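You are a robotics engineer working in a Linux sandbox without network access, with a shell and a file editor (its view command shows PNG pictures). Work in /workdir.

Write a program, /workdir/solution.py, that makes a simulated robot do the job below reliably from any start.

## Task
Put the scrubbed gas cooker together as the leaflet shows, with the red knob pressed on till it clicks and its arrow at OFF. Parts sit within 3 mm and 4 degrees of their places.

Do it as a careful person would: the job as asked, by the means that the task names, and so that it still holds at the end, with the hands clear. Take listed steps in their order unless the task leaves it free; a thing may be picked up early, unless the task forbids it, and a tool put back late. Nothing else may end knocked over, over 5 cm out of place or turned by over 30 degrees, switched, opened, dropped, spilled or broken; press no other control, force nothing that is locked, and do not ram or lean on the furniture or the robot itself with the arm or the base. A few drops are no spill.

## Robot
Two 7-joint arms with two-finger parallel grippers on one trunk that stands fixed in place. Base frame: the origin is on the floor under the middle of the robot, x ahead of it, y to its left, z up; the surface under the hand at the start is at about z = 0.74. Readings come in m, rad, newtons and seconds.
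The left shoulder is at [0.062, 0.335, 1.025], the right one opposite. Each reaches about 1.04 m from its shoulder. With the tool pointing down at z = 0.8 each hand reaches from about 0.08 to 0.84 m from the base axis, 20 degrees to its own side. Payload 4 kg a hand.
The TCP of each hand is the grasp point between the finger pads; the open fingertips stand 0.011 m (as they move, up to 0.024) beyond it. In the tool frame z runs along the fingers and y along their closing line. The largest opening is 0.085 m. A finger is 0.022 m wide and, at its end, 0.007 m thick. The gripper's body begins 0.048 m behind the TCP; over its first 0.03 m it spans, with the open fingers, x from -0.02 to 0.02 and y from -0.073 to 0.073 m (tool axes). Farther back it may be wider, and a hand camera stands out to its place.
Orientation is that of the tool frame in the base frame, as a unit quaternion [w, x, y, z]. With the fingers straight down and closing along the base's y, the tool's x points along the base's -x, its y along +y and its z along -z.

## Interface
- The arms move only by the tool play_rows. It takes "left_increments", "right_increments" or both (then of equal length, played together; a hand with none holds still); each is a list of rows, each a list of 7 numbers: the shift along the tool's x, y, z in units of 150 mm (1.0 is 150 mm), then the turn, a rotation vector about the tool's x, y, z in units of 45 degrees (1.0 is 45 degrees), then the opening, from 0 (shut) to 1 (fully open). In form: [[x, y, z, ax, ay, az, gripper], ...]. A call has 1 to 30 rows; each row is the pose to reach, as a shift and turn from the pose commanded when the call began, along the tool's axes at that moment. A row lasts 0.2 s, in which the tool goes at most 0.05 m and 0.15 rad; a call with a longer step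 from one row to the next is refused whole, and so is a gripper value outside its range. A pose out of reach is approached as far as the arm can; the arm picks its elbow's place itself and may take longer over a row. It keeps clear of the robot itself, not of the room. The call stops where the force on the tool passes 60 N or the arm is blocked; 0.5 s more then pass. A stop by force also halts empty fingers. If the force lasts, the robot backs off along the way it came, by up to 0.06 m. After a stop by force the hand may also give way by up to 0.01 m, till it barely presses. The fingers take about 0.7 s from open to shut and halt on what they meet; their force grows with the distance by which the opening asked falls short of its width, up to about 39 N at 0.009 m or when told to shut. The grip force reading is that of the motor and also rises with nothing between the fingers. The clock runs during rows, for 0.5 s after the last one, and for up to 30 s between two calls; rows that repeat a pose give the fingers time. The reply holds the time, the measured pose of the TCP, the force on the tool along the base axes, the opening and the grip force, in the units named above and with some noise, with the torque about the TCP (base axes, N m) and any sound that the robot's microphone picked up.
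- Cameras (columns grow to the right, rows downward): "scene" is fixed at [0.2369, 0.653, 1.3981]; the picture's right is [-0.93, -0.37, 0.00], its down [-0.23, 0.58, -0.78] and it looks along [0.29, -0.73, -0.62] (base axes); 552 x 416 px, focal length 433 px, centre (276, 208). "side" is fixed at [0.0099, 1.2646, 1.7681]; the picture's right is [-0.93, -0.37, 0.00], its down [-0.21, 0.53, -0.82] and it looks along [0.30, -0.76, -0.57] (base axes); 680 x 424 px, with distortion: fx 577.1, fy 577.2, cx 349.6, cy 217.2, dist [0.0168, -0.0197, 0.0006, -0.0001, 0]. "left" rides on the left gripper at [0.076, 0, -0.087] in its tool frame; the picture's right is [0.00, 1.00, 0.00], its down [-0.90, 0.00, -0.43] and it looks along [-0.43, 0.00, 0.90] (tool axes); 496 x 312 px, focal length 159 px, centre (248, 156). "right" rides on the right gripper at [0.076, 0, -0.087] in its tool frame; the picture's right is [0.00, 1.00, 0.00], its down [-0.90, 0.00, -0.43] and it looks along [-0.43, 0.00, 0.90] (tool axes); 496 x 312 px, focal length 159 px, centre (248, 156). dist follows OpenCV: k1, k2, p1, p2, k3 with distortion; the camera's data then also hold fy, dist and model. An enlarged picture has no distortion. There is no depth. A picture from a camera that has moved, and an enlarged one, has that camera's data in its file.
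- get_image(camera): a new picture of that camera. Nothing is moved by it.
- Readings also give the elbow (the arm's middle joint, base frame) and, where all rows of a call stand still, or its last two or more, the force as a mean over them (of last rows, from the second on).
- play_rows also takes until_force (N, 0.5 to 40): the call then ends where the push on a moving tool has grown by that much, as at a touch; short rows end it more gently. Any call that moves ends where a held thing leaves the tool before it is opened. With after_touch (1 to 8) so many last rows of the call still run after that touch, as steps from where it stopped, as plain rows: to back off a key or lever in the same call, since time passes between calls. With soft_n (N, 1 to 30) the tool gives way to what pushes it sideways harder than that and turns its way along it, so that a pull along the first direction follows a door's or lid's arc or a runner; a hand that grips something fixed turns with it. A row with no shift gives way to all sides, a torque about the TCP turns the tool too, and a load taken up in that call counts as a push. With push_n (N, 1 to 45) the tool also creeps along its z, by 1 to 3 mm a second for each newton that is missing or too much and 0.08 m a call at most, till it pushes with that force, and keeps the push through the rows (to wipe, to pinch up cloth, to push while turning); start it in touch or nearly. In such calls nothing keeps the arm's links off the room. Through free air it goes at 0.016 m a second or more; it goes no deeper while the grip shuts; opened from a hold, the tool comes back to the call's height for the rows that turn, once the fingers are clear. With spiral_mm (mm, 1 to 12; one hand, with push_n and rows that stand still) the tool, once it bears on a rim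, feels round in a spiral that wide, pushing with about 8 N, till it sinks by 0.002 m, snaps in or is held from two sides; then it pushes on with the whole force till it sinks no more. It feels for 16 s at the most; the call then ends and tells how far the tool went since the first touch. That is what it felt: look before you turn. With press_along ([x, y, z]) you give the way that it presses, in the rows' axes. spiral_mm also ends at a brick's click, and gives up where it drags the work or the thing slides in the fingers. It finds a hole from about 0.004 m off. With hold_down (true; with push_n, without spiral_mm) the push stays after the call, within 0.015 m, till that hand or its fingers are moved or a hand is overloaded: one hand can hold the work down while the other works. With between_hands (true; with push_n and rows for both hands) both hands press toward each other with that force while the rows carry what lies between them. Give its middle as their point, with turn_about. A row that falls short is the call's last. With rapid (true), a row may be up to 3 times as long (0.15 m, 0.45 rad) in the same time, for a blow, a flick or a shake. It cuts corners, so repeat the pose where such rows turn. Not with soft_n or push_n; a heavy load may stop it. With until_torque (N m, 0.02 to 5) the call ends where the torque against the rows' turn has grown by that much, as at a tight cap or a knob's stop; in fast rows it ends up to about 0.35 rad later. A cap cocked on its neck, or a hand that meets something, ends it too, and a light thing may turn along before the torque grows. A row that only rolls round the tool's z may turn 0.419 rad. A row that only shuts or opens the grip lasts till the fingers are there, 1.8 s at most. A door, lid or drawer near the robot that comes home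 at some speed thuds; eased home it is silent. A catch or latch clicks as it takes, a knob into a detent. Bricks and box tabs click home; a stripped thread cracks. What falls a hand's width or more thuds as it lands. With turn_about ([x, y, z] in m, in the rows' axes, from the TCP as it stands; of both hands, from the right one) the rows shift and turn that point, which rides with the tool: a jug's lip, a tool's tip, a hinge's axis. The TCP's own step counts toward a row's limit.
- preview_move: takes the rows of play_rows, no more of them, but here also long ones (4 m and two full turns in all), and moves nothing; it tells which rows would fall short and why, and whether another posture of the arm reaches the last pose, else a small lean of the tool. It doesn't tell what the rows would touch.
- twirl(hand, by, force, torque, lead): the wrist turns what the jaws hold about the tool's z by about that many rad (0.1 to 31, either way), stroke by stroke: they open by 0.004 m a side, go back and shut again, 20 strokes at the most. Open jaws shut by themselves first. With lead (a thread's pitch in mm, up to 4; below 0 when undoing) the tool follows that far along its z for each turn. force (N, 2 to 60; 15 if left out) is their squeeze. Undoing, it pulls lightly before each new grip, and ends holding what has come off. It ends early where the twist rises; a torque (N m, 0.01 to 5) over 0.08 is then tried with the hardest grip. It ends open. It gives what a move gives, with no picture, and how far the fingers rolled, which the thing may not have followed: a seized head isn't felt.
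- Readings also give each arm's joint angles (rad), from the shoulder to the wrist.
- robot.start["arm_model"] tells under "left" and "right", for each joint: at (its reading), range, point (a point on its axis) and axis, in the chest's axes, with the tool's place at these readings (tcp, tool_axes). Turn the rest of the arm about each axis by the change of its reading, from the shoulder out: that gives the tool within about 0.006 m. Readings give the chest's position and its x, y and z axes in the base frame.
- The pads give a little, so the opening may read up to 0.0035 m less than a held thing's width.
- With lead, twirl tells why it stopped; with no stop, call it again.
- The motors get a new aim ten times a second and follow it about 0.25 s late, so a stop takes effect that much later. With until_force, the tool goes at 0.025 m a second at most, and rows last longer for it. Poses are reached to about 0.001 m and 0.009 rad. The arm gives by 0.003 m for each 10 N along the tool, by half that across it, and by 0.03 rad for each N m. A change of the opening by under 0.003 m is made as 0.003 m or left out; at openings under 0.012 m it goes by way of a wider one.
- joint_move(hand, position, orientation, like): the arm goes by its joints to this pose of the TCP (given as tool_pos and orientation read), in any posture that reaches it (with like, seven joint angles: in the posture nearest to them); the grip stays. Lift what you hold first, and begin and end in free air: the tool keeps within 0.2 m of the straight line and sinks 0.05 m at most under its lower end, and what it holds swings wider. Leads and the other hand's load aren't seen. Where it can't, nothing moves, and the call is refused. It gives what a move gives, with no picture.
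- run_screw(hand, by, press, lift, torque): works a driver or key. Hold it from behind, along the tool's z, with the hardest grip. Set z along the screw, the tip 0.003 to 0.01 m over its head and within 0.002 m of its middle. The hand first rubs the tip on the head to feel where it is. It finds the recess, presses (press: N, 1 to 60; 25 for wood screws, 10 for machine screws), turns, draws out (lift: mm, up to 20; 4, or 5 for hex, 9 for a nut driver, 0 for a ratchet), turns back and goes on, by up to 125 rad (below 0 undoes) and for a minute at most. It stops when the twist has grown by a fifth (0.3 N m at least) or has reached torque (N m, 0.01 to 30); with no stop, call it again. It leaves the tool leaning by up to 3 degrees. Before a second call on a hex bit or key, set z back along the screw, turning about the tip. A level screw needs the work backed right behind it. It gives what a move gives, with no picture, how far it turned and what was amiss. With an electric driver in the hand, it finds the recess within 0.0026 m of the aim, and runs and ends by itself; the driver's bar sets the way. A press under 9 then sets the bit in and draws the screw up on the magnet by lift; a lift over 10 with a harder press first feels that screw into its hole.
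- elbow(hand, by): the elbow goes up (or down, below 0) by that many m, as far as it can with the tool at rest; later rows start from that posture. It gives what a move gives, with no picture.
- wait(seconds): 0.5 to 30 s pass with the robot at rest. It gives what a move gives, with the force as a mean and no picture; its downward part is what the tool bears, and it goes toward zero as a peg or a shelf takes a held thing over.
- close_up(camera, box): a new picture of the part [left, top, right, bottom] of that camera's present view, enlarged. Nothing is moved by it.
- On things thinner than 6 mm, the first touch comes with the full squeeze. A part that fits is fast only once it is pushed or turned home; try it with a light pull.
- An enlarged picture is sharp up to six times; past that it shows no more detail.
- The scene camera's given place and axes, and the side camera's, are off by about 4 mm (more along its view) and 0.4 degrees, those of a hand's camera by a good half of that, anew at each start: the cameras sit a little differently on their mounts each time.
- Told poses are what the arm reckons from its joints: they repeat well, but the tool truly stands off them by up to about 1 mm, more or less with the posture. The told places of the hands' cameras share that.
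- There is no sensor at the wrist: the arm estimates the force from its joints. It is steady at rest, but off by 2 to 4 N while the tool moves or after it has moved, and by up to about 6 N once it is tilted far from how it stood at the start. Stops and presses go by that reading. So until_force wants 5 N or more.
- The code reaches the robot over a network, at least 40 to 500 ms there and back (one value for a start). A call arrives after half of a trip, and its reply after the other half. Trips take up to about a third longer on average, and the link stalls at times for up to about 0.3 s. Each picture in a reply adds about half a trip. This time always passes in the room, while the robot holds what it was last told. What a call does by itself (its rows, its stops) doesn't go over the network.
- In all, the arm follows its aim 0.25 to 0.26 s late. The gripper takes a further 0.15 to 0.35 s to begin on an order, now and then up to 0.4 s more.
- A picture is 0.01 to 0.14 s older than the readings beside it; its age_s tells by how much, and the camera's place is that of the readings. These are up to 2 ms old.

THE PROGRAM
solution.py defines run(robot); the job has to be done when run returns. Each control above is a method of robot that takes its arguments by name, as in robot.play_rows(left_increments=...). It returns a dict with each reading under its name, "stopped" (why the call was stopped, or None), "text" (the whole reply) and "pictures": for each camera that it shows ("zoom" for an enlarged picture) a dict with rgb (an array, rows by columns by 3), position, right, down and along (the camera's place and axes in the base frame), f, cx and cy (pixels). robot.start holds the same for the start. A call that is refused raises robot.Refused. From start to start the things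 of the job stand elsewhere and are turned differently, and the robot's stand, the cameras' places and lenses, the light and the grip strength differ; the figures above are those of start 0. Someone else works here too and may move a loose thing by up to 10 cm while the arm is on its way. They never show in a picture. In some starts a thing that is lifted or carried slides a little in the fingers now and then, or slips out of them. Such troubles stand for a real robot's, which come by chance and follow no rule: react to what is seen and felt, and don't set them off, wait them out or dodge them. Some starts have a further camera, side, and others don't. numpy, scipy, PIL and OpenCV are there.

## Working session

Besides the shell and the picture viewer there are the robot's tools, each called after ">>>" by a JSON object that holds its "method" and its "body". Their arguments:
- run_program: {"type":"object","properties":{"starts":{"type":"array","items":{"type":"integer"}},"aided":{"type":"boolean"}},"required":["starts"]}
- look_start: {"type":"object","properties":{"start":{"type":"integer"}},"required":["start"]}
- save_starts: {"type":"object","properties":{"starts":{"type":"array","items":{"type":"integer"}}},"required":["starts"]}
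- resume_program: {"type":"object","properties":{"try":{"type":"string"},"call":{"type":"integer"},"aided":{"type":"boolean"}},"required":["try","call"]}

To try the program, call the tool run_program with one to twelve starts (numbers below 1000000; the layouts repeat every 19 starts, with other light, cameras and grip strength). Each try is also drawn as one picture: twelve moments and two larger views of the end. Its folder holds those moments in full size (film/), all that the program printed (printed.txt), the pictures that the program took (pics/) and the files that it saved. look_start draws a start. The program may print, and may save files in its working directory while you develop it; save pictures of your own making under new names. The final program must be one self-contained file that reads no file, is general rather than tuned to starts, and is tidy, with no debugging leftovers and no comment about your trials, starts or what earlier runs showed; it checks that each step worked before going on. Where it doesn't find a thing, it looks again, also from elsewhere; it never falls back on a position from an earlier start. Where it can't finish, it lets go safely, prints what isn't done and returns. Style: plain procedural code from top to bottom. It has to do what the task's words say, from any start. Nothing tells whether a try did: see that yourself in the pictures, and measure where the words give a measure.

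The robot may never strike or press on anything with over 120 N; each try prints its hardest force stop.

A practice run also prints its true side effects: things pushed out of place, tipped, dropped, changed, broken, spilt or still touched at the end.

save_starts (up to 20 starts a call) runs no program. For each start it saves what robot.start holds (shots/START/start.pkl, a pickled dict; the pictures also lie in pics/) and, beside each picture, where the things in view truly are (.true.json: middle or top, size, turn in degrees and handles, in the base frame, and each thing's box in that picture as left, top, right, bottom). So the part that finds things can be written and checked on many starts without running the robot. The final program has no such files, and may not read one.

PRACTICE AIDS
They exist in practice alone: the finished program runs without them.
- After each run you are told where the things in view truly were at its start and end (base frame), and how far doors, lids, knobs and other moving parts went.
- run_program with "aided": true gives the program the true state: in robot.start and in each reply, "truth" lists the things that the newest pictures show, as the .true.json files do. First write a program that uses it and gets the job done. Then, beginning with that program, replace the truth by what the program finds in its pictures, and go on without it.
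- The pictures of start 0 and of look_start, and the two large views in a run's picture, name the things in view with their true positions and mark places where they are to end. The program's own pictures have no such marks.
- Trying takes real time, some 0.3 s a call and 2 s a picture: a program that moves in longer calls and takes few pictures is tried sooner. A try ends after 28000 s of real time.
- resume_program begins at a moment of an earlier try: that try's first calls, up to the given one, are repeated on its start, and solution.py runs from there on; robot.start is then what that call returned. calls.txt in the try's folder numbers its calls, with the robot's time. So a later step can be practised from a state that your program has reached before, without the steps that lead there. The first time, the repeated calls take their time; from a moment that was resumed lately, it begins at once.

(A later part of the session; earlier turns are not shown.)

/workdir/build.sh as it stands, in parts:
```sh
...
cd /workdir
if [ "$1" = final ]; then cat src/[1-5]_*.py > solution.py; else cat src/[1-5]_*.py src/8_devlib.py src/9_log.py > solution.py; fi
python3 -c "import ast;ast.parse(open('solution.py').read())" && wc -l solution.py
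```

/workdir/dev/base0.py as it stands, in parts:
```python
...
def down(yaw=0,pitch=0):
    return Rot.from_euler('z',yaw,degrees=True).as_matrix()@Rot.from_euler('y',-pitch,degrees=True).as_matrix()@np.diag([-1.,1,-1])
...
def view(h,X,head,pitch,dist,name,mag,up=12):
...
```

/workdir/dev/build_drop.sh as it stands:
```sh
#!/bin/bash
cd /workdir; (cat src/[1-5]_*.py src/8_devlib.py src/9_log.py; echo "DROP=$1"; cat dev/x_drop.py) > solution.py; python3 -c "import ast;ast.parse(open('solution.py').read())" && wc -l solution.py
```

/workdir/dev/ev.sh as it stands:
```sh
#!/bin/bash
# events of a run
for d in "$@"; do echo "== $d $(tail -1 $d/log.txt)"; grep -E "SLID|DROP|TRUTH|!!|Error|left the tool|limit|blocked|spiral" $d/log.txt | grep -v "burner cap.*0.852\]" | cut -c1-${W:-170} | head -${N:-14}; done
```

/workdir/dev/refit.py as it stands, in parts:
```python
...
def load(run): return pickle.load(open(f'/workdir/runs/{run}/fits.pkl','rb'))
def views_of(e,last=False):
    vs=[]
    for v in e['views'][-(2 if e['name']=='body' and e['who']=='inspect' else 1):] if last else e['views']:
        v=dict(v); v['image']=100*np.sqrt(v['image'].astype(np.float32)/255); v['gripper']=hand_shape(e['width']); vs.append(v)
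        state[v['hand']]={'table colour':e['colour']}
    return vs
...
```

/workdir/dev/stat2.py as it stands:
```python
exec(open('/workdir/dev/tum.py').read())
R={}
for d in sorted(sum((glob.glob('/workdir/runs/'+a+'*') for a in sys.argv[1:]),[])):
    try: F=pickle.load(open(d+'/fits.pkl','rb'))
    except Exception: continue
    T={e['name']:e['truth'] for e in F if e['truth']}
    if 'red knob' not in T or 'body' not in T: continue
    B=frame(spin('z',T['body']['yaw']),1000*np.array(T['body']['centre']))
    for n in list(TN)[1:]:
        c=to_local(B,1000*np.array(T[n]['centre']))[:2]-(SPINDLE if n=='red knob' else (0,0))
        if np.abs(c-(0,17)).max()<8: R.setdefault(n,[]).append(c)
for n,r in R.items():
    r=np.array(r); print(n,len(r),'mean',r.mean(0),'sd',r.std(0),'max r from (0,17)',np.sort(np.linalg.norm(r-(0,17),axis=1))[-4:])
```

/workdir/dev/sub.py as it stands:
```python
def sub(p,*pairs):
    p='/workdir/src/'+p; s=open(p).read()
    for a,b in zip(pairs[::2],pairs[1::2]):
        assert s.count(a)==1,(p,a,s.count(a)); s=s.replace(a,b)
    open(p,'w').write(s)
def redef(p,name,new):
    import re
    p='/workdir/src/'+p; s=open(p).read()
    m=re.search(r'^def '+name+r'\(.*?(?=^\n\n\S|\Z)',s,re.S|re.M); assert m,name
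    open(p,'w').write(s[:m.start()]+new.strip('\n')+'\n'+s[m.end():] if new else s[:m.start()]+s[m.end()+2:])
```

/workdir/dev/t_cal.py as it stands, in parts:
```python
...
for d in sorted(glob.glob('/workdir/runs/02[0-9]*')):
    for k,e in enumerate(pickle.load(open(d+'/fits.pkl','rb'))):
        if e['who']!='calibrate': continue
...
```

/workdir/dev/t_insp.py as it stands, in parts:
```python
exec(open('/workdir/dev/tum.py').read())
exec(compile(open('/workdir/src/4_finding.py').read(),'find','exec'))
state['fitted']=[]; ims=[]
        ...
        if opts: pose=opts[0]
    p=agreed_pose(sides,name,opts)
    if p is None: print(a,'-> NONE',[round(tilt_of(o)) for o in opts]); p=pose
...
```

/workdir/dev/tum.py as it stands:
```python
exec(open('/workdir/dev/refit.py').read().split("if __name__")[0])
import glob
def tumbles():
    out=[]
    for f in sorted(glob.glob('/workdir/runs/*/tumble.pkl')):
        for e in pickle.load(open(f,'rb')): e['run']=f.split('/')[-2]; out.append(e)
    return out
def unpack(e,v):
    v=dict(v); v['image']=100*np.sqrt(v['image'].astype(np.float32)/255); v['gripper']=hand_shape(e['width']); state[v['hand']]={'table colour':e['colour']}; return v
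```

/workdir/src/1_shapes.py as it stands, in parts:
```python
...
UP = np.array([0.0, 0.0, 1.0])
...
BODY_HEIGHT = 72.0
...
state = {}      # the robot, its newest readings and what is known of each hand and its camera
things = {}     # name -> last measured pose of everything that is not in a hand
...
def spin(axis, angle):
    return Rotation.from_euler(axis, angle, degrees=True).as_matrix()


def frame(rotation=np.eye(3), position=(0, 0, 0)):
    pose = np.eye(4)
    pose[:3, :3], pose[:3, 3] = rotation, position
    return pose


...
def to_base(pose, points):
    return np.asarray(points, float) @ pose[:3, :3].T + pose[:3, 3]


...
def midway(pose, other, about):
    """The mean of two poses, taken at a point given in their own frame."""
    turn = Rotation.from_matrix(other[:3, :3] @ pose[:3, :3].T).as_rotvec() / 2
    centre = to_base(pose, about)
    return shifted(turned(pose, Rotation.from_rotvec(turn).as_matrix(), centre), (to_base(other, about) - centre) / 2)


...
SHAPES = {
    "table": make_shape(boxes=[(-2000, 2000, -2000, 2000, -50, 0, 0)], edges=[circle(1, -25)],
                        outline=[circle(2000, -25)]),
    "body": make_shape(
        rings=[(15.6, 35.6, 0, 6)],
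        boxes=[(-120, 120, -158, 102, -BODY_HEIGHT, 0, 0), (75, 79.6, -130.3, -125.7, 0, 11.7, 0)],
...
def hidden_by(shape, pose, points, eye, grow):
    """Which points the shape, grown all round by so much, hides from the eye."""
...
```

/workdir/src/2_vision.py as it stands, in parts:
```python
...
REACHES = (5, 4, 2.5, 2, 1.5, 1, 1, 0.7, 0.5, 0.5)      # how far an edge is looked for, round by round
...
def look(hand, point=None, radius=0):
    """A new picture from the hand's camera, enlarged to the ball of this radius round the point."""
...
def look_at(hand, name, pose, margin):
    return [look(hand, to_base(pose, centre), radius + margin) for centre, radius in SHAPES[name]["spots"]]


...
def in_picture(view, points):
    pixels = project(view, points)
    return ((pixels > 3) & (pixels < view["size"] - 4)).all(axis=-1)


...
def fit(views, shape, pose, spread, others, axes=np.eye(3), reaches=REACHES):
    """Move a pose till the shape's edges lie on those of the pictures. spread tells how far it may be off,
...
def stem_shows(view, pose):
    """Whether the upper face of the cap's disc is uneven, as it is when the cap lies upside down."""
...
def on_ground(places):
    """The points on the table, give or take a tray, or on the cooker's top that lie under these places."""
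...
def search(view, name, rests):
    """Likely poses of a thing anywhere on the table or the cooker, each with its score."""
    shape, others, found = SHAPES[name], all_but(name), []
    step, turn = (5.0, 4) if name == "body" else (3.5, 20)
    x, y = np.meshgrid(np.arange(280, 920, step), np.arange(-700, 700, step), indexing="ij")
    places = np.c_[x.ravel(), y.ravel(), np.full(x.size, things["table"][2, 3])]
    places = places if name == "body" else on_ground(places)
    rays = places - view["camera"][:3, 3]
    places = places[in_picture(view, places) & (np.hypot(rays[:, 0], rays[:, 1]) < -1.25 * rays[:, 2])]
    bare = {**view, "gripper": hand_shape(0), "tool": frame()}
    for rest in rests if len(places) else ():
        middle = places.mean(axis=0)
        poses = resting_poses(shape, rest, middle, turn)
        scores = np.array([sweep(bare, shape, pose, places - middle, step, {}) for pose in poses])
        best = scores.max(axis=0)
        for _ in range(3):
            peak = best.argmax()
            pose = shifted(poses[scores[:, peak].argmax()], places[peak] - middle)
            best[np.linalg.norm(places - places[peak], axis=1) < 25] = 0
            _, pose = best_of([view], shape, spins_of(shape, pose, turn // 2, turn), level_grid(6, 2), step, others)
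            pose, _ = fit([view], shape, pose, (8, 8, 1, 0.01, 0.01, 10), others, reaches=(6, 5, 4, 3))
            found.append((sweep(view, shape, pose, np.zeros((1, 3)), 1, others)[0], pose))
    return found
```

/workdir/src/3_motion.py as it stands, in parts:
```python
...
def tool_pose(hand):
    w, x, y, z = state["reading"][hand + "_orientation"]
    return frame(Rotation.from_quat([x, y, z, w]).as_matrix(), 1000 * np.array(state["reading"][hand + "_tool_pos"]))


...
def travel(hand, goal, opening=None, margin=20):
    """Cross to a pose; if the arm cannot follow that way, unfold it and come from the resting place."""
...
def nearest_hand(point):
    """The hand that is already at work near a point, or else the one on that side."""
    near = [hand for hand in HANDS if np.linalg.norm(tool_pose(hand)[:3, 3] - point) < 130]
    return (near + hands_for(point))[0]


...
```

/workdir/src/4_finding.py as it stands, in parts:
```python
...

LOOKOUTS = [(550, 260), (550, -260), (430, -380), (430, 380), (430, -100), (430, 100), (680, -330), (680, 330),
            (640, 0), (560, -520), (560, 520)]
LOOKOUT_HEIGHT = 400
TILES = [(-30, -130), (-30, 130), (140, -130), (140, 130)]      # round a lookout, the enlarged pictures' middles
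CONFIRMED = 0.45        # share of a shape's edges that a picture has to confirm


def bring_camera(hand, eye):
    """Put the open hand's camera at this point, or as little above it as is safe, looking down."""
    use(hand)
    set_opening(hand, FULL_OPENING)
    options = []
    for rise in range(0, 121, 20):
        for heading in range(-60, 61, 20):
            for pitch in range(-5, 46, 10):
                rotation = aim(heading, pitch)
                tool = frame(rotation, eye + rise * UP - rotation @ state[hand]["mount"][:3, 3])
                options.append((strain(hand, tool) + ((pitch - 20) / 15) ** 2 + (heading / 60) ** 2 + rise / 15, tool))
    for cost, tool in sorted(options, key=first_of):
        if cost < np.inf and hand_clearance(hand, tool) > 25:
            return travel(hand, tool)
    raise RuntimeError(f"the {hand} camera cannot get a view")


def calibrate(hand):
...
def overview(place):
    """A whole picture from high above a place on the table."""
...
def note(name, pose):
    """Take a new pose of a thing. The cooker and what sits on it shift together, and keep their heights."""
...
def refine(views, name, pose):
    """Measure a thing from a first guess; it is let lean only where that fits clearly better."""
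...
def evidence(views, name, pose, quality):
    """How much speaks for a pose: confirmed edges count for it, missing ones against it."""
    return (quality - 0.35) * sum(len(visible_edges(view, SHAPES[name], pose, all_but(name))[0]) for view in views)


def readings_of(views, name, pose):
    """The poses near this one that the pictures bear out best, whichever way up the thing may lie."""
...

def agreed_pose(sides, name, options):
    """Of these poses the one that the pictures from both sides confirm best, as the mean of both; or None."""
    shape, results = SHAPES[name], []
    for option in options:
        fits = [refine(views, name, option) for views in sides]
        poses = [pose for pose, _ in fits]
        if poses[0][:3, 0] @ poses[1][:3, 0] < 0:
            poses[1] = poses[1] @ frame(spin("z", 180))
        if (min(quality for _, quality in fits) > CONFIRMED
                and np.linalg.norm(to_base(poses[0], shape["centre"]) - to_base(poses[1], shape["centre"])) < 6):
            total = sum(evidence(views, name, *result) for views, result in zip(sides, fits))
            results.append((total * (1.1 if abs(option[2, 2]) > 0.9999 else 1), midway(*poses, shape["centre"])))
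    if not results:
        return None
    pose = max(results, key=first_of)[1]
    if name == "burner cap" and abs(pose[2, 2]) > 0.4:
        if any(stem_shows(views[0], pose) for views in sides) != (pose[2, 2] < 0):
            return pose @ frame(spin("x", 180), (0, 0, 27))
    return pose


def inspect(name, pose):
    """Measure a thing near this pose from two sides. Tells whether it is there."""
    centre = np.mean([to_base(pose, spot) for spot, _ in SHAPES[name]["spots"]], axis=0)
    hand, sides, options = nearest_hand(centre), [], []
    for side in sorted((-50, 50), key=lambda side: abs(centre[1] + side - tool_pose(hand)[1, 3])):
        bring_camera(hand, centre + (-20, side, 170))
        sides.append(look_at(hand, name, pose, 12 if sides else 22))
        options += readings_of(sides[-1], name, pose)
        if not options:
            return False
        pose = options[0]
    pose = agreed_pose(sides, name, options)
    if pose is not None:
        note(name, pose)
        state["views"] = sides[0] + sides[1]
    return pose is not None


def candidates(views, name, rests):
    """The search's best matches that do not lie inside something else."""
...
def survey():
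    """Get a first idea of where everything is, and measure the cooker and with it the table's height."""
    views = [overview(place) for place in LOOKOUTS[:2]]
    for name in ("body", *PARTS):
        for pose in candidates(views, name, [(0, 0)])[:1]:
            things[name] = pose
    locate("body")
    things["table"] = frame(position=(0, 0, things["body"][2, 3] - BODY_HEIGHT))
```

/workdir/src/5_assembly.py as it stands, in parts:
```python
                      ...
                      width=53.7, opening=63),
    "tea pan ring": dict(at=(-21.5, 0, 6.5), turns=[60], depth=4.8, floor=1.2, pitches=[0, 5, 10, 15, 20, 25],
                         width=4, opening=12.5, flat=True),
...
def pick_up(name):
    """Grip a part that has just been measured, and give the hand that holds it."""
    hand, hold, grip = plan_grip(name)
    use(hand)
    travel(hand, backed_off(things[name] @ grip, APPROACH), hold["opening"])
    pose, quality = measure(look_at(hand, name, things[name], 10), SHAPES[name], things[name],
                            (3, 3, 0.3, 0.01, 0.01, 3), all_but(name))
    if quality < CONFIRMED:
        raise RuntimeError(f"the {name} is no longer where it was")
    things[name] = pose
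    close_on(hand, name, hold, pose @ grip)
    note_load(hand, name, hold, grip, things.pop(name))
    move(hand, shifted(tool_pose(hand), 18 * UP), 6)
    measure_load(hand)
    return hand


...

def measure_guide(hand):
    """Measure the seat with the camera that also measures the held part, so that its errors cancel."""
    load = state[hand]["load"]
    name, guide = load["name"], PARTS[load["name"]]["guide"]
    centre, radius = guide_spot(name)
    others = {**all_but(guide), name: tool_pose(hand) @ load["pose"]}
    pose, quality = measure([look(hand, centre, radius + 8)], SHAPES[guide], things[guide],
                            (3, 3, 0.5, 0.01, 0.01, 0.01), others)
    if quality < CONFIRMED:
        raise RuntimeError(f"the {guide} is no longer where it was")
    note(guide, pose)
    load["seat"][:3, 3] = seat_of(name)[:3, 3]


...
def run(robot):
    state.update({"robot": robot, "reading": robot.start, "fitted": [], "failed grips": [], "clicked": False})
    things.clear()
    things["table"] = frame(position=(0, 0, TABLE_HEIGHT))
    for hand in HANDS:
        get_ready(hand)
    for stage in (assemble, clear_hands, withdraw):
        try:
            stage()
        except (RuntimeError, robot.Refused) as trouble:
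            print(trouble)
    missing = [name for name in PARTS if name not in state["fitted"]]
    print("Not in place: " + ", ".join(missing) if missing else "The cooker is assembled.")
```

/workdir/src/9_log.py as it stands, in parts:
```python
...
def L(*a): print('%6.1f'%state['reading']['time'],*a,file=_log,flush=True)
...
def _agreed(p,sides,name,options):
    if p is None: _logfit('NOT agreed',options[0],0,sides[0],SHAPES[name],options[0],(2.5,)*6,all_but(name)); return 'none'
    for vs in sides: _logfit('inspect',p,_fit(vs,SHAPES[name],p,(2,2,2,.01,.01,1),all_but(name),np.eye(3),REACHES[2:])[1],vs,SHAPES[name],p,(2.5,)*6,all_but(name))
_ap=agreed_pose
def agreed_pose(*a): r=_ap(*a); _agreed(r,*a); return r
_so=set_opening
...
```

View /workdir/dev/m.png

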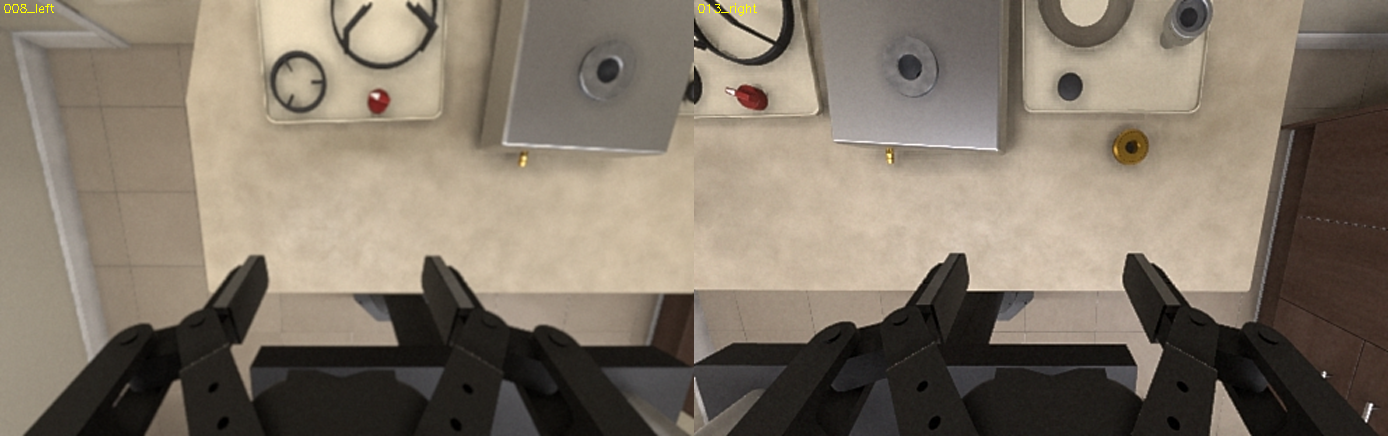

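```bash
cd /workdir && python3 - <<'EOF'
exec(open('/workdir/dev/sub.py').read())
sub('2_vision.py','''    places = places[in_picture(view, places) & (np.hypot(rays[:, 0], rays[:, 1]) < -1.25 * rays[:, 2])]
''','''    places = places[in_picture(view, places) & (np.hypot(rays[:, 0], rays[:, 1]) < -1.25 * rays[:, 2])]
    for height in (0, max(shape["hull"][:, 2])):
        places = places[~hidden_by(view["gripper"], view["tool"], places + height * UP, view["camera"][:3, 3], 4)]
''')
sub('4_finding.py','''LOOKOUTS = [(550, 260), (550, -260), (430, -380), (430, 380), (430, -100), (430, 100), (680, -330), (680, 330),
            (640, 0), (560, -520), (560, 520)]''','''LOOKOUTS = [(430, 380), (600, 240), (430, -380), (600, -240), (430, -100), (430, 100), (680, -380), (680, 380),
            (640, 0), (560, -520), (560, 520)]''',
'''CONFIRMED = 0.45        # share of a shape's edges that a picture has to confirm
''','''CONFIRMED = 0.45        # share of a shape's edges that a picture has to confirm
CERTAIN = 0.65          # share from which on no better match is looked for
''','''for place in LOOKOUTS[:2]]''','''for place in LOOKOUTS[:4]]''')
redef('4_finding.py','agreed_pose','''
def agreed_pose(sides, name, options):
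    """Of these poses the one that the pictures from both sides confirm best, as the mean of both, and how well."""
    shape, results = SHAPES[name], [(-np.inf, options[0], 0)]
    for option in options:
        fits = [refine(views, name, option) for views in sides]
        (first, second), qualities = zip(*fits)
        if first[:3, 0] @ second[:3, 0] < 0:
            second = second @ frame(spin("z", 180))
        apart = np.linalg.norm(to_base(first, shape["centre"]) - to_base(second, shape["centre"]))
        if min(qualities) > CONFIRMED and apart < 6:
            total = sum(evidence(views, name, *result) for views, result in zip(sides, fits))
            level = abs(option[2, 2]) > 0.9999
            results.append((total * (1.1 if level else 1), midway(first, second, shape["centre"]), min(qualities)))
    _, pose, quality = max(results, key=first_of)
    if name == "burner cap" and abs(pose[2, 2]) > 0.4:
        if any(stem_shows(views[0], pose) for views in sides) != (pose[2, 2] < 0):
            pose = pose @ frame(spin("x", 180), (0, 0, 27))
    return pose, quality
''')
redef('4_finding.py','inspect','''
def inspect(name, pose):
    """Look at a thing near this pose from two sides. Gives how well it is confirmed, its pose and the pictures."""
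    centre = np.mean([to_base(pose, spot) for spot, _ in SHAPES[name]["spots"]], axis=0)
    hand, sides, options = nearest_hand(centre), [], []
    for side in sorted((-50, 50), key=lambda side: abs(centre[1] + side - tool_pose(hand)[1, 3])):
        bring_camera(hand, centre + (-20, side, 170))
        sides.append(look_at(hand, name, pose, 12 if sides else 22))
        options += readings_of(sides[-1], name, pose)
        if not options:
            return 0, pose, []
        pose = options[0]
    pose, quality = agreed_pose(sides, name, options)
    return quality, pose, sides[0] + sides[1]
''')
redef('4_finding.py','locate','''
def likely_poses(name):
    """Where a thing was last seen, and then the best matches from one lookout after another."""
    lookouts = LOOKOUTS
    if name in things:
        yield things[name]
        last = things[name][:2, 3]
        lookouts = [last.clip((430, -520), (680, 520))] + sorted(lookouts, key=lambda p: np.linalg.norm(p - last))
    for place in lookouts:
        views = [overview(place)]
        if SHAPES[name]["radius"] < 60:
            views = [look(views[0]["hand"], point, 130) for point in on_ground(np.add(place, TILES))]
        yield from candidates(views, name, SHAPES[name]["rests"])


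def locate(name):
    """Find a thing and measure it. A doubtful match is taken only if there is no better one anywhere."""
    best = (0, None, [])
    for pose in likely_poses(name):
        best = max(best, inspect(name, pose), key=first_of)
        if best[0] > CERTAIN:
            break
    quality, pose, state["views"] = best
    if quality < CONFIRMED:
        raise RuntimeError(f"the {name} was not found")
    note(name, pose)
''')
sub('9_log.py',"def agreed_pose(*a): r=_ap(*a); _agreed(r,*a); return r","def agreed_pose(*a): r=_ap(*a); _agreed(r[0] if r[1] else None,*a); L('  agreed %.2f'%r[1]); return r")
EOF
sed -i 's/    p=agreed_pose(sides,name,opts)/    p,qq=agreed_pose(sides,name,opts) if opts else (None,0); p=p if qq else None/' dev/t_insp.py
./build.sh; cat > dev/t_q2.py <<'EOF'
exec(open('/workdir/dev/tum.py').read())
R={}
for d in sorted(glob.glob('/workdir/runs/02[12]*')):
    for k,e in enumerate(pickle.load(open(d+'/fits.pkl','rb'))):
        if e['name']=='body' and e['who']=='inspect' or e['who'] in('measure_load','measure_guide','pick_up') and e['q']<.8:
            vs=views_of(e); R.setdefault((e['name'],e['who']),[]).append((fit(vs,SHAPES[e['name']],e['out'],(2,2,2,.01,.01,1),e['others'],np.eye(3),REACHES[2:])[1],e['q'],d[-11:].replace('_start','s')+':%d'%k))
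for k in sorted(R): print(k,len(R[k]),' '.join('%.2f/%.2f(%s)'%x for x in sorted(R[k])[:4]))
EOF
python3 dev/t_q2.py; grep -n -B3 -A3 "does not sit" runs/022_start37/log.txt | cut -c1-200
```

```text
1529 solution.py
('body', 'inspect') 96 0.74/0.58(021s25:55) 0.82/0.64(021s25:67) 0.82/0.79(021s25:61) 0.84/0.72(021s25:32)
('body', 'measure_guide') 1 0.90/0.80(021s25:9)
('brass flame ring', 'measure_guide') 1 0.90/0.70(022s38:50)
('brass flame ring', 'pick_up') 1 0.78/0.78(022s32:29)
('drip dish', 'measure_load') 8 0.84/0.75(021s22:8) 0.85/0.78(021s22:10) 0.85/0.72(021s25:7) 0.90/0.78(021s23:7)
('drip dish', 'pick_up') 3 0.78/0.38(021s25:13) 0.85/0.78(021s25:6) 0.94/0.78(021s19:6)
('mixing tube', 'measure_guide') 1 0.73/0.76(021s22:27)
('mixing tube', 'pick_up') 10 0.13/0.15(022s36:27) 0.16/0.15(022s36:45) 0.17/0.20(022s36:22) 0.19/0.21(022s36:40)
('pot stand', 'measure_guide') 1 0.60/0.61(022s38:61)
('pot stand', 'measure_load') 17 0.25/0.26(022s37:53) 0.70/0.69(022s35:46) 0.71/0.71(022s35:48) 0.74/0.75(022s40:51)
('pot stand', 'pick_up') 1 0.79/0.80(022s40:49)
('red knob', 'pick_up') 1 0.90/0.69(022s38:78)
('tea pan ring', 'pick_up') 1 0.52/0.59(022s38:67)
145- 390.1 #201 settle ['left'] [-0.3  0.1 -0.6]
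146- 394.6   close: off [ 0.5 -0.4 -0.2] [0.6, 0.2, 1.2] -> [ 0.2 -0.5  0.7] [0.7, -0.7, 2.5]
147- 396.2   fit#53 measure_load left pot stand q=0.26 [696.1 248.  798.1] moved [ 0.5  0.1 -0.9] 1.1 tilt 1.3 err [ 0.1 -5.  20.1] yaw -0.9 ttilt 0
148: 396.2 !! #205 pick_up the pot stand does not sit in the fingers as it should
149- 396.2    #206 SLID pot stand [ 1.8 -7.2 -2. ] tilt 0 z [0.744, 0.812] 0.0404
150- 401.9    #207 play_rows {'until_force': 8} STOP: stopped in row 4 (left hand): the force on the tool changed by as much as was asked; the commanded p [] [[1.3, -0.3, -0.4]]
151- 407.2 #209 set_down ['left'] 
```

```bash
cd /workdir && python3 - <<'EOF'
exec(open('/workdir/dev/sub.py').read())
sub('4_finding.py',
'''    """Put the open hand's camera at this point, or as little above it as is safe, looking down."""''',
'''    """Put the open hand's camera at this point, or as little above it as is safe, looking down. Tells if it can."""''',
'''            return travel(hand, tool)
    raise RuntimeError(f"the {hand} camera cannot get a view")
''','''            travel(hand, tool)
            return True
    return False
''',
'''        bring_camera(hand, centre + (-20, side, 170))
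        sides.append''','''        if not bring_camera(hand, centre + (-20, side, 170)):
            return 0, pose, []
        sides.append''',
'''    """Get a first idea of where everything is, and measure the cooker and with it the table's height."""''',
'''    """Get a first idea of where everything is, and measure the cooker and with it the table's height.
    Later searches keep to the part of the table that is in use, clear of the leaflet behind it."""''',
'''    locate("body")
    things["table"] = frame(position=(0, 0, things["body"][2, 3] - BODY_HEIGHT))
''','''    locate("body")
    things["table"] = frame(position=(0, 0, things["body"][2, 3] - BODY_HEIGHT))
    state["search depth"] = max(pose[0, 3] for pose in things.values()) + 110
''')
sub('2_vision.py','np.arange(280, 920, step)','np.arange(280, state["search depth"], step)')
sub('5_assembly.py','''    state.update({"robot": robot, "reading": robot.start, "fitted": [], "failed grips": [], "clicked": False})
''','''    state.update({"robot": robot, "reading": robot.start, "fitted": [], "failed grips": [], "clicked": False,
                  "search depth": 900})
''')
EOF
./build.sh
```

```text
1534 solution.py
```

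>>> {"method": "run_program", "body": {"starts": [36,38,55,57,42,43], "aided": true}}

```text
start 36: the program ran to its end; ended at 532 s after 276 calls; force stops 0; side effects: none; picture: runs/023_start36/film.png
truly, at the start (base frame, m): small cooker body middle [0.708, -0.086, 0.782], turned 87.0 degrees; drip dish middle [0.82, -0.325, 0.751], turned -90.0 degrees; mixing tube middle [0.765, -0.46, 0.772], turned -90.0 degrees; brass flame ring middle [0.6, -0.41, 0.749], turned -58.0 degrees; burner cap middle [0.691, -0.305, 0.752], turned -90.0 degrees; black pot stand middle [0.804, 0.205, 0.778], turned -88.0 degrees; tea pan ring middle [0.702, 0.338, 0.749], turned -88.0 degrees; red flame knob middle [0.674, 0.209, 0.757], turned -18.0 degrees; left cooker tray middle [0.775, 0.252, 0.745], turned -88.0 degrees
truly, at the end (base frame, m): small cooker body middle [0.709, -0.086, 0.782], turned 87.0 degrees; drip dish middle [0.691, -0.085, 0.819], turned -127.0 degrees; mixing tube middle [0.693, -0.085, 0.81], turned -50.0 degrees; brass flame ring middle [0.693, -0.085, 0.842], turned -5.0 degrees; burner cap middle [0.694, -0.085, 0.852], turned -52.0 degrees; black pot stand middle [0.692, -0.086, 0.846], turned -93.0 degrees; tea pan ring middle [0.692, -0.085, 0.875], turned -152.0 degrees; red flame knob middle [0.824, -0.015, 0.825], turned 88.0 degrees
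The cooker is assembled.

start 38: the program ran to its end; ended at 493 s after 260 calls; force stops 0; side effects: none; picture: runs/023_start38/film.png
truly, at the start (base frame, m): small cooker body middle [0.58, -0.112, 0.782], turned -86.0 degrees; drip dish middle [0.67, -0.375, 0.751], turned -90.0 degrees; mixing tube middle [0.615, -0.51, 0.772], turned -90.0 degrees; brass flame ring middle [0.354, -0.47, 0.749], turned -149.0 degrees; burner cap middle [0.541, -0.355, 0.752], turned -90.0 degrees; black pot stand middle [0.629, 0.165, 0.778], turned -78.0 degrees; tea pan ring middle [0.505, 0.279, 0.749], turned -78.0 degrees; red flame knob middle [0.5, 0.147, 0.757], turned -8.0 degrees; left cooker tray middle [0.592, 0.207, 0.745], turned -78.0 degrees; right cooker tray middle [0.635, -0.425, 0.745], turned -90.0 degrees
truly, at the end (base frame, m): small cooker body middle [0.58, -0.112, 0.782], turned -86.0 degrees; drip dish middle [0.596, -0.111, 0.819], turned -42.0 degrees; mixing tube middle [0.597, -0.11, 0.81], turned -54.0 degrees; brass flame ring middle [0.597, -0.11, 0.842], turned -69.0 degrees; burner cap middle [0.597, -0.11, 0.852], turned -56.0 degrees; black pot stand middle [0.596, -0.11, 0.846], turned -85.0 degrees; tea pan ring middle [0.597, -0.111, 0.875], turned -86.0 degrees; red flame knob middle [0.475, -0.197, 0.825], turned -85.0 degrees; right cooker tray middle [0.635, -0.425, 0.745], turned -90.0 degrees; left cooker tray middle [0.592, 0.207, 0.745], turned -78.0 degrees
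The cooker is assembled.

start 55: the program ran to its end; ended at 496 s after 306 calls; force stops 0; side effects: none; picture: runs/023_start55/film.png
truly, at the start (base frame, m): small cooker body middle [0.708, -0.086, 0.782], turned 87.0 degrees; drip dish middle [0.82, -0.325, 0.751], turned -90.0 degrees; mixing tube middle [0.765, -0.46, 0.772], turned -90.0 degrees; brass flame ring middle [0.6, -0.41, 0.749], turned -58.0 degrees; burner cap middle [0.691, -0.305, 0.752], turned -90.0 degrees; black pot stand middle [0.804, 0.205, 0.778], turned -88.0 degrees; tea pan ring middle [0.702, 0.338, 0.749], turned -88.0 degrees; red flame knob middle [0.674, 0.209, 0.757], turned -18.0 degrees
truly, at the end (base frame, m): small cooker body middle [0.708, -0.086, 0.782], turned 87.0 degrees; drip dish middle [0.692, -0.085, 0.819], turned -125.0 degrees; mixing tube middle [0.693, -0.086, 0.81], turned -48.0 degrees; brass flame ring middle [0.693, -0.085, 0.842], turned 15.0 degrees; burner cap middle [0.693, -0.085, 0.852], turned -50.0 degrees; black pot stand middle [0.692, -0.085, 0.846], turned -93.0 degrees; tea pan ring middle [0.692, -0.084, 0.875], turned 87.0 degrees; red flame knob middle [0.824, -0.015, 0.825], turned 87.0 degrees
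tea pan ring: the fingers met something beside the tea pan ring
The cooker is assembled.

start 57: the program ran to its end; ended at 437 s after 266 calls; force stops 0; side effects: none; picture: runs/023_start57/film.png
truly, at the start (base frame, m): small cooker body middle [0.58, -0.112, 0.782], turned -86.0 degrees; drip dish middle [0.67, -0.375, 0.751], turned -90.0 degrees; mixing tube middle [0.615, -0.51, 0.772], turned -90.0 degrees; brass flame ring middle [0.354, -0.47, 0.749], turned -149.0 degrees; burner cap middle [0.541, -0.355, 0.752], turned -90.0 degrees; black pot stand middle [0.629, 0.165, 0.778], turned -78.0 degrees; tea pan ring middle [0.505, 0.279, 0.749], turned -78.0 degrees; red flame knob middle [0.5, 0.147, 0.757], turned -8.0 degrees; right cooker tray middle [0.635, -0.425, 0.745], turned -90.0 degrees; left cooker tray middle [0.592, 0.207, 0.745], turned -78.0 degrees
truly, at the end (base frame, m): small cooker body middle [0.58, -0.112, 0.782], turned -86.0 degrees; drip dish middle [0.597, -0.111, 0.819], turned -28.0 degrees; mixing tube middle [0.597, -0.11, 0.81], turned -57.0 degrees; brass flame ring middle [0.598, -0.111, 0.842], turned -67.0 degrees; burner cap middle [0.598, -0.11, 0.852], turned -57.0 degrees; black pot stand middle [0.596, -0.112, 0.846], turned -85.0 degrees; tea pan ring middle [0.596, -0.112, 0.875], turned -85.0 degrees; red flame knob middle [0.475, -0.197, 0.825], turned -85.0 degrees; right cooker tray middle [0.635, -0.425, 0.745], turned -90.0 degrees; left cooker tray middle [0.592, 0.207, 0.745], turned -78.0 degrees
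The cooker is assembled.

start 42: the program ran to its end; ended at 519 s after 270 calls; force stops 0; side effects: none; picture: runs/023_start42/film.png
truly, at the start (base frame, m): small cooker body middle [0.695, 0.081, 0.782], turned -88.0 degrees; drip dish middle [0.758, -0.17, 0.751], turned -89.0 degrees; mixing tube middle [0.705, -0.306, 0.772], turned -89.0 degrees; brass flame ring middle [0.478, -0.231, 0.749], turned -36.0 degrees; burner cap middle [0.629, -0.152, 0.752], turned -89.0 degrees; black pot stand middle [0.722, 0.353, 0.778], turned -97.0 degrees; tea pan ring middle [0.641, 0.5, 0.749], turned -97.0 degrees; red flame knob middle [0.594, 0.377, 0.757], turned -27.0 degrees; left cooker tray middle [0.7, 0.404, 0.745], turned -97.0 degrees
truly, at the end (base frame, m): small cooker body middle [0.695, 0.081, 0.782], turned -88.0 degrees; drip dish middle [0.711, 0.083, 0.819], turned -86.0 degrees; mixing tube middle [0.711, 0.081, 0.81], turned -58.0 degrees; brass flame ring middle [0.711, 0.081, 0.842], turned -20.0 degrees; burner cap middle [0.712, 0.082, 0.852], turned -85.0 degrees; black pot stand middle [0.712, 0.081, 0.846], turned -88.0 degrees; tea pan ring middle [0.712, 0.082, 0.875], turned -88.0 degrees; red flame knob middle [0.585, 0.001, 0.825], turned -88.0 degrees; left cooker tray middle [0.7, 0.404, 0.745], turned -97.0 degrees
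The cooker is assembled.

start 43: the program ran to its end; ended at 413 s after 262 calls; force stops 0; side effects: none; picture: runs/023_start43/film.png
truly, at the start (base frame, m): small cooker body middle [0.634, -0.072, 0.782], turned -91.0 degrees; drip dish middle [0.72, -0.325, 0.751], turned -90.0 degrees; mixing tube middle [0.665, -0.46, 0.772], turned -90.0 degrees; brass flame ring middle [0.489, -0.354, 0.749], turned 144.0 degrees; burner cap middle [0.591, -0.305, 0.752], turned -90.0 degrees; black pot stand middle [0.676, 0.203, 0.778], turned -75.0 degrees; tea pan ring middle [0.546, 0.309, 0.749], turned -75.0 degrees; red flame knob middle [0.548, 0.177, 0.757], turned -5.0 degrees; right cooker tray middle [0.685, -0.375, 0.745], turned -90.0 degrees; left cooker tray middle [0.636, 0.243, 0.745], turned -75.0 degrees
truly, at the end (base frame, m): small cooker body middle [0.634, -0.072, 0.782], turned -91.0 degrees; drip dish middle [0.651, -0.071, 0.819], turned -124.0 degrees; mixing tube middle [0.651, -0.072, 0.81], turned -47.0 degrees; brass flame ring middle [0.651, -0.071, 0.842], turned -143.0 degrees; burner cap middle [0.651, -0.071, 0.852], turned -48.0 degrees; black pot stand middle [0.651, -0.072, 0.846], turned -91.0 degrees; tea pan ring middle [0.65, -0.071, 0.875], turned -91.0 degrees; red flame knob middle [0.521, -0.147, 0.825], turned -91.0 degrees; right cooker tray middle [0.685, -0.375, 0.745], turned -90.0 degrees; left cooker tray middle [0.636, 0.243, 0.745], turned -75.0 degrees
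The cooker is assembled.
```

```bash
cd /workdir; N=6 W=160 dev/ev.sh runs/023_*; grep -B9 "met something" runs/023_start55/log.txt | cut -c1-170 | tail -7; python3 dev/stat2.py 023; grep -h agreed runs/023*/log.txt | awk '{print $NF}' | sort | head -8 | tr '\n' ' '; grep -h "candidates" runs/023_start{36,38}/log.txt | sed 's/array//g' | cut -c1-150
```

```text
== runs/023_start36  531.5 real 1110 s cpu 194
 250.1    #134 SLID burner cap [0.3 0.3 3.2] tilt 1 z [0.868, 0.886] 0.0391
 361.8    #194 TRUTH MOVED tea pan ring [0.702, 0.338, 0.749] -> [0.756, 0.294, 0.749] yaw -88.0 -90.0 tilt 0
== runs/023_start38  492.7 real 1007 s cpu 168
== runs/023_start42  519.3 real 1017 s cpu 162
== runs/023_start43  412.9 real 900 s cpu 112
  71.8    #29 TRUTH MOVED drip dish [0.72, -0.325, 0.751] -> [0.717, -0.328, 0.751] yaw -90.0 -93.0 tilt 0
  76.7    #33 SLID drip dish [ 2.5 -3.9  7.4] tilt 5 z [0.825, 0.857] 0.0027
== runs/023_start55  496.1 real 1002 s cpu 141
  99.4    #53 TRUTH MOVED mixing tube [0.765, -0.46, 0.772] -> [0.783, -0.444, 0.773] yaw -90.0 -88.0 tilt 2
 103.2    #54 TRUTH MOVED mixing tube [0.783, -0.444, 0.773] -> [0.794, -0.435, 0.773] yaw -88.0 -87.0 tilt 1
 103.2    #55 TRUTH MOVED mixing tube [0.794, -0.435, 0.773] -> [0.812, -0.419, 0.772] yaw -87.0 -87.0 tilt 0
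 347.3    #215 TRUTH MOVED tea pan ring [0.702, 0.338, 0.749] -> [0.706, 0.337, 0.749] yaw -88.0 -88.0 tilt 0
 351.1 !! #216 pick_up the fingers met something beside the tea pan ring
== runs/023_start57  436.5 real 943 s cpu 126
  75.9    #31 TRUTH MOVED drip dish [0.67, -0.375, 0.751] -> [0.669, -0.378, 0.751] yaw -90.0 -92.0 tilt 0
 102.8    #54 TRUTH MOVED mixing tube [0.615, -0.51, 0.772] -> [0.675, -0.488, 0.772] yaw -90.0 -90.0 tilt 0
 343.9 #211 is_seated ['tea pan ring'] (False, array([  10.5,  423.5, -126.6]), 'tilt 0.0')
 343.9 #211 plan_grip ['tea pan ring'] ('left', 'direct', 'twist -29 lean 25 pitch 25', 'clutter 0.00')
 346.1   fit#56 pick_up left tea pan ring q=0.95 [701.  337.  748.2] moved [-0.3 -0.7 -0.2] 0.0 tilt 0.0 err [-1.  -1.  -0.8] yaw -0.5 ttilt 0
 347.3 #214 settle ['left'] [-0.2  0.4  0.1]
 347.3    #215 TRUTH MOVED tea pan ring [0.702, 0.338, 0.749] -> [0.706, 0.337, 0.749] yaw -88.0 -88.0 tilt 0
 347.3    #215 play_rows {'until_force': 8} STOP: stopped in row 8 (left hand): the force on the tool changed by as much as was asked; the commanded p [] [[1.0, -0.9, 1.0
 351.1 !! #216 pick_up the fingers met something beside the tea pan ring
drip dish 6 mean [-0.4 16.4] sd [0.7 0.7] max r from (0,17) [1.  1.  1.3 2.4]
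mixing tube 6 mean [-0.3 16.4] sd [0.5 0.8] max r from (0,17) [0.8 1.  1.2 2.2]
brass flame ring 6 mean [-0.1 16.4] sd [0.7 1.1] max r from (0,17) [1.2 1.3 2.  2. ]
burner cap 6 mean [-0.6 16.5] sd [0.5 1.1] max r from (0,17) [1.3 1.3 2.  2.2]
pot stand 6 mean [-0.  16.3] sd [0.7 0.5] max r from (0,17) [1.  1.3 1.3 1.5]
tea pan ring 6 mean [ 0.2 16.4] sd [0.8 0.5] max r from (0,17) [1.  1.5 1.5 1.6]
red knob 6 mean [-0.3 16.3] sd [0.5 0.8] max r from (0,17) [0.8 1.2 1.2 2.1]
0 0.00 0.76 0.81 0.81 0.83 0.83 0.83   29.4 #14 candidates ['body'] [(([689., -86., 812.]), 0), (([ 645., -318.,  812.]), 0), (([643., 336., 812.]), 0)]
  29.4 #14 candidates ['drip dish'] [(([ 817., -326.,  741.]), 0), (([796., 186., 742.]), 0), (([697., 341., 742.]), 0)]
  29.4 #14 candidates ['mixing tube'] [(([ 763., -462.,  741.]), 0), (([ 674., -300.,  741.]), 0), (([ 663., -313.,  741.]), 0)]
  29.4 #14 candidates ['brass flame ring'] [(([ 597., -409.,  742.]), 0)]
  29.4 #14 candidates ['burner cap'] [(([ 688., -305.,  741.]), 0), (([313., 307., 742.]), 0), (([ 312., -305.,  742.]), 0)]
  29.4 #14 candidates ['pot stand'] [(([804., 205., 742.]), 0)]
  29.4 #14 candidates ['tea pan ring'] [(([704., 338., 742.]), 0)]
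  29.4 #14 candidates ['red knob'] [(([676., 207., 742.]), 0)]
 375.5 #201 candidates ['tea pan ring'] [(([757., 293., 741.]), 0), (([698.,  15., 825.]), 20)]
  23.8 #13 candidates ['body'] [(([ 598., -110.,  811.]), 0), (([521., 176., 812.]), 0), (([517., 161., 812.]), 0)]
  23.8 #13 candidates ['drip dish'] [(([ 674., -374.,  742.]), 0), (([627., 153., 742.]), 0), (([620., 172., 742.]), 0)]
  23.8 #13 candidates ['mixing tube'] [(([ 620., -511.,  741.]), 0), (([ 554., -341.,  741.]), 0), (([ 807., -219.,  741.]), 0)]
  23.8 #13 candidates ['brass flame ring'] [(([ 357., -470.,  742.]), 0)]
  23.8 #13 candidates ['burner cap'] [(([ 544., -354.,  741.]), 0), (([ 610., -548.,  742.]), 0), (([ 634., -538.,  742.]), 0)]
  23.8 #13 candidates ['pot stand'] [(([632., 168., 742.]), 0)]
  23.8 #13 candidates ['tea pan ring'] [(([506., 277., 742.]), 0)]
  23.8 #13 candidates ['red knob'] [(([501., 144., 742.]), 0)]
```

```bash
cd /workdir && sed -i 's/at=(-21.5, 0, 6.5)/at=(-20.5, 0, 6.5)/' src/5_assembly.py && cat dev/x_drop.py && dev/build_drop.sh "['mixing tube','burner cap','tea pan ring','red knob']"
```

```text
# ======== development: let each small part fall once, tilted, to practise the recovery
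_pick=pick_up; _dropped=set(); _rng=None
def pick_up(name):
    global _rng
    hand=_pick(name)
    _rng=_rng or np.random.default_rng(int(abs(things['body'][0,3]*1000)))
    if name in DROP and name not in _dropped:
        _dropped.add(name); t=tool_pose(hand); ld=state[hand]['load']
        if name in ('drip dish','pot stand','tea pan ring'):
            move(hand,shifted(t,UP*_rng.uniform(30,100)),15); move(hand,tool_pose(hand)@frame(spin('x',_rng.uniform(-15,15))))
        else:
            goal=np.array([_rng.uniform(430,470),np.clip(things['body'][1,3]+SIDE[hand]*_rng.uniform(210,240),-330,330),890.])
            goal[1]=SIDE[hand]*min(SIDE[hand]*goal[1],140) if things['body'][0,3]>640 else goal[1]
            R=spin('x',-SIDE[hand]*_rng.uniform(95,105))@aim(SIDE[hand]*80)
            travel(hand,frame(aim(0,0),goal+120*UP)); move(hand,frame(R,goal+120*UP)); move(hand,frame(R,goal),15)
        L('HOOK drop',name,'tilt',tilt_of(tool_pose(hand)@ld['pose']))
        ld['sure']=False; set_opening(hand,85); state['reading']=state['robot'].wait(seconds=1); set_opening(hand,0)
        keep=tool_pose(hand)@ld['pose']; move(hand,shifted(tool_pose(hand),150*UP)); move(hand,frame(aim(0,10),tool_pose(hand)[:3,3])); ld['pose']=np.linalg.inv(tool_pose(hand))@keep
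        look(hand); L('HOOK landed',_truth[TN[name]])
        raise RuntimeError('hook drop')
    return hand
_so2=set_opening
def set_opening(hand,o): (_so2 if state['failed grips'] else _so)(hand,o)
1559 solution.py
```

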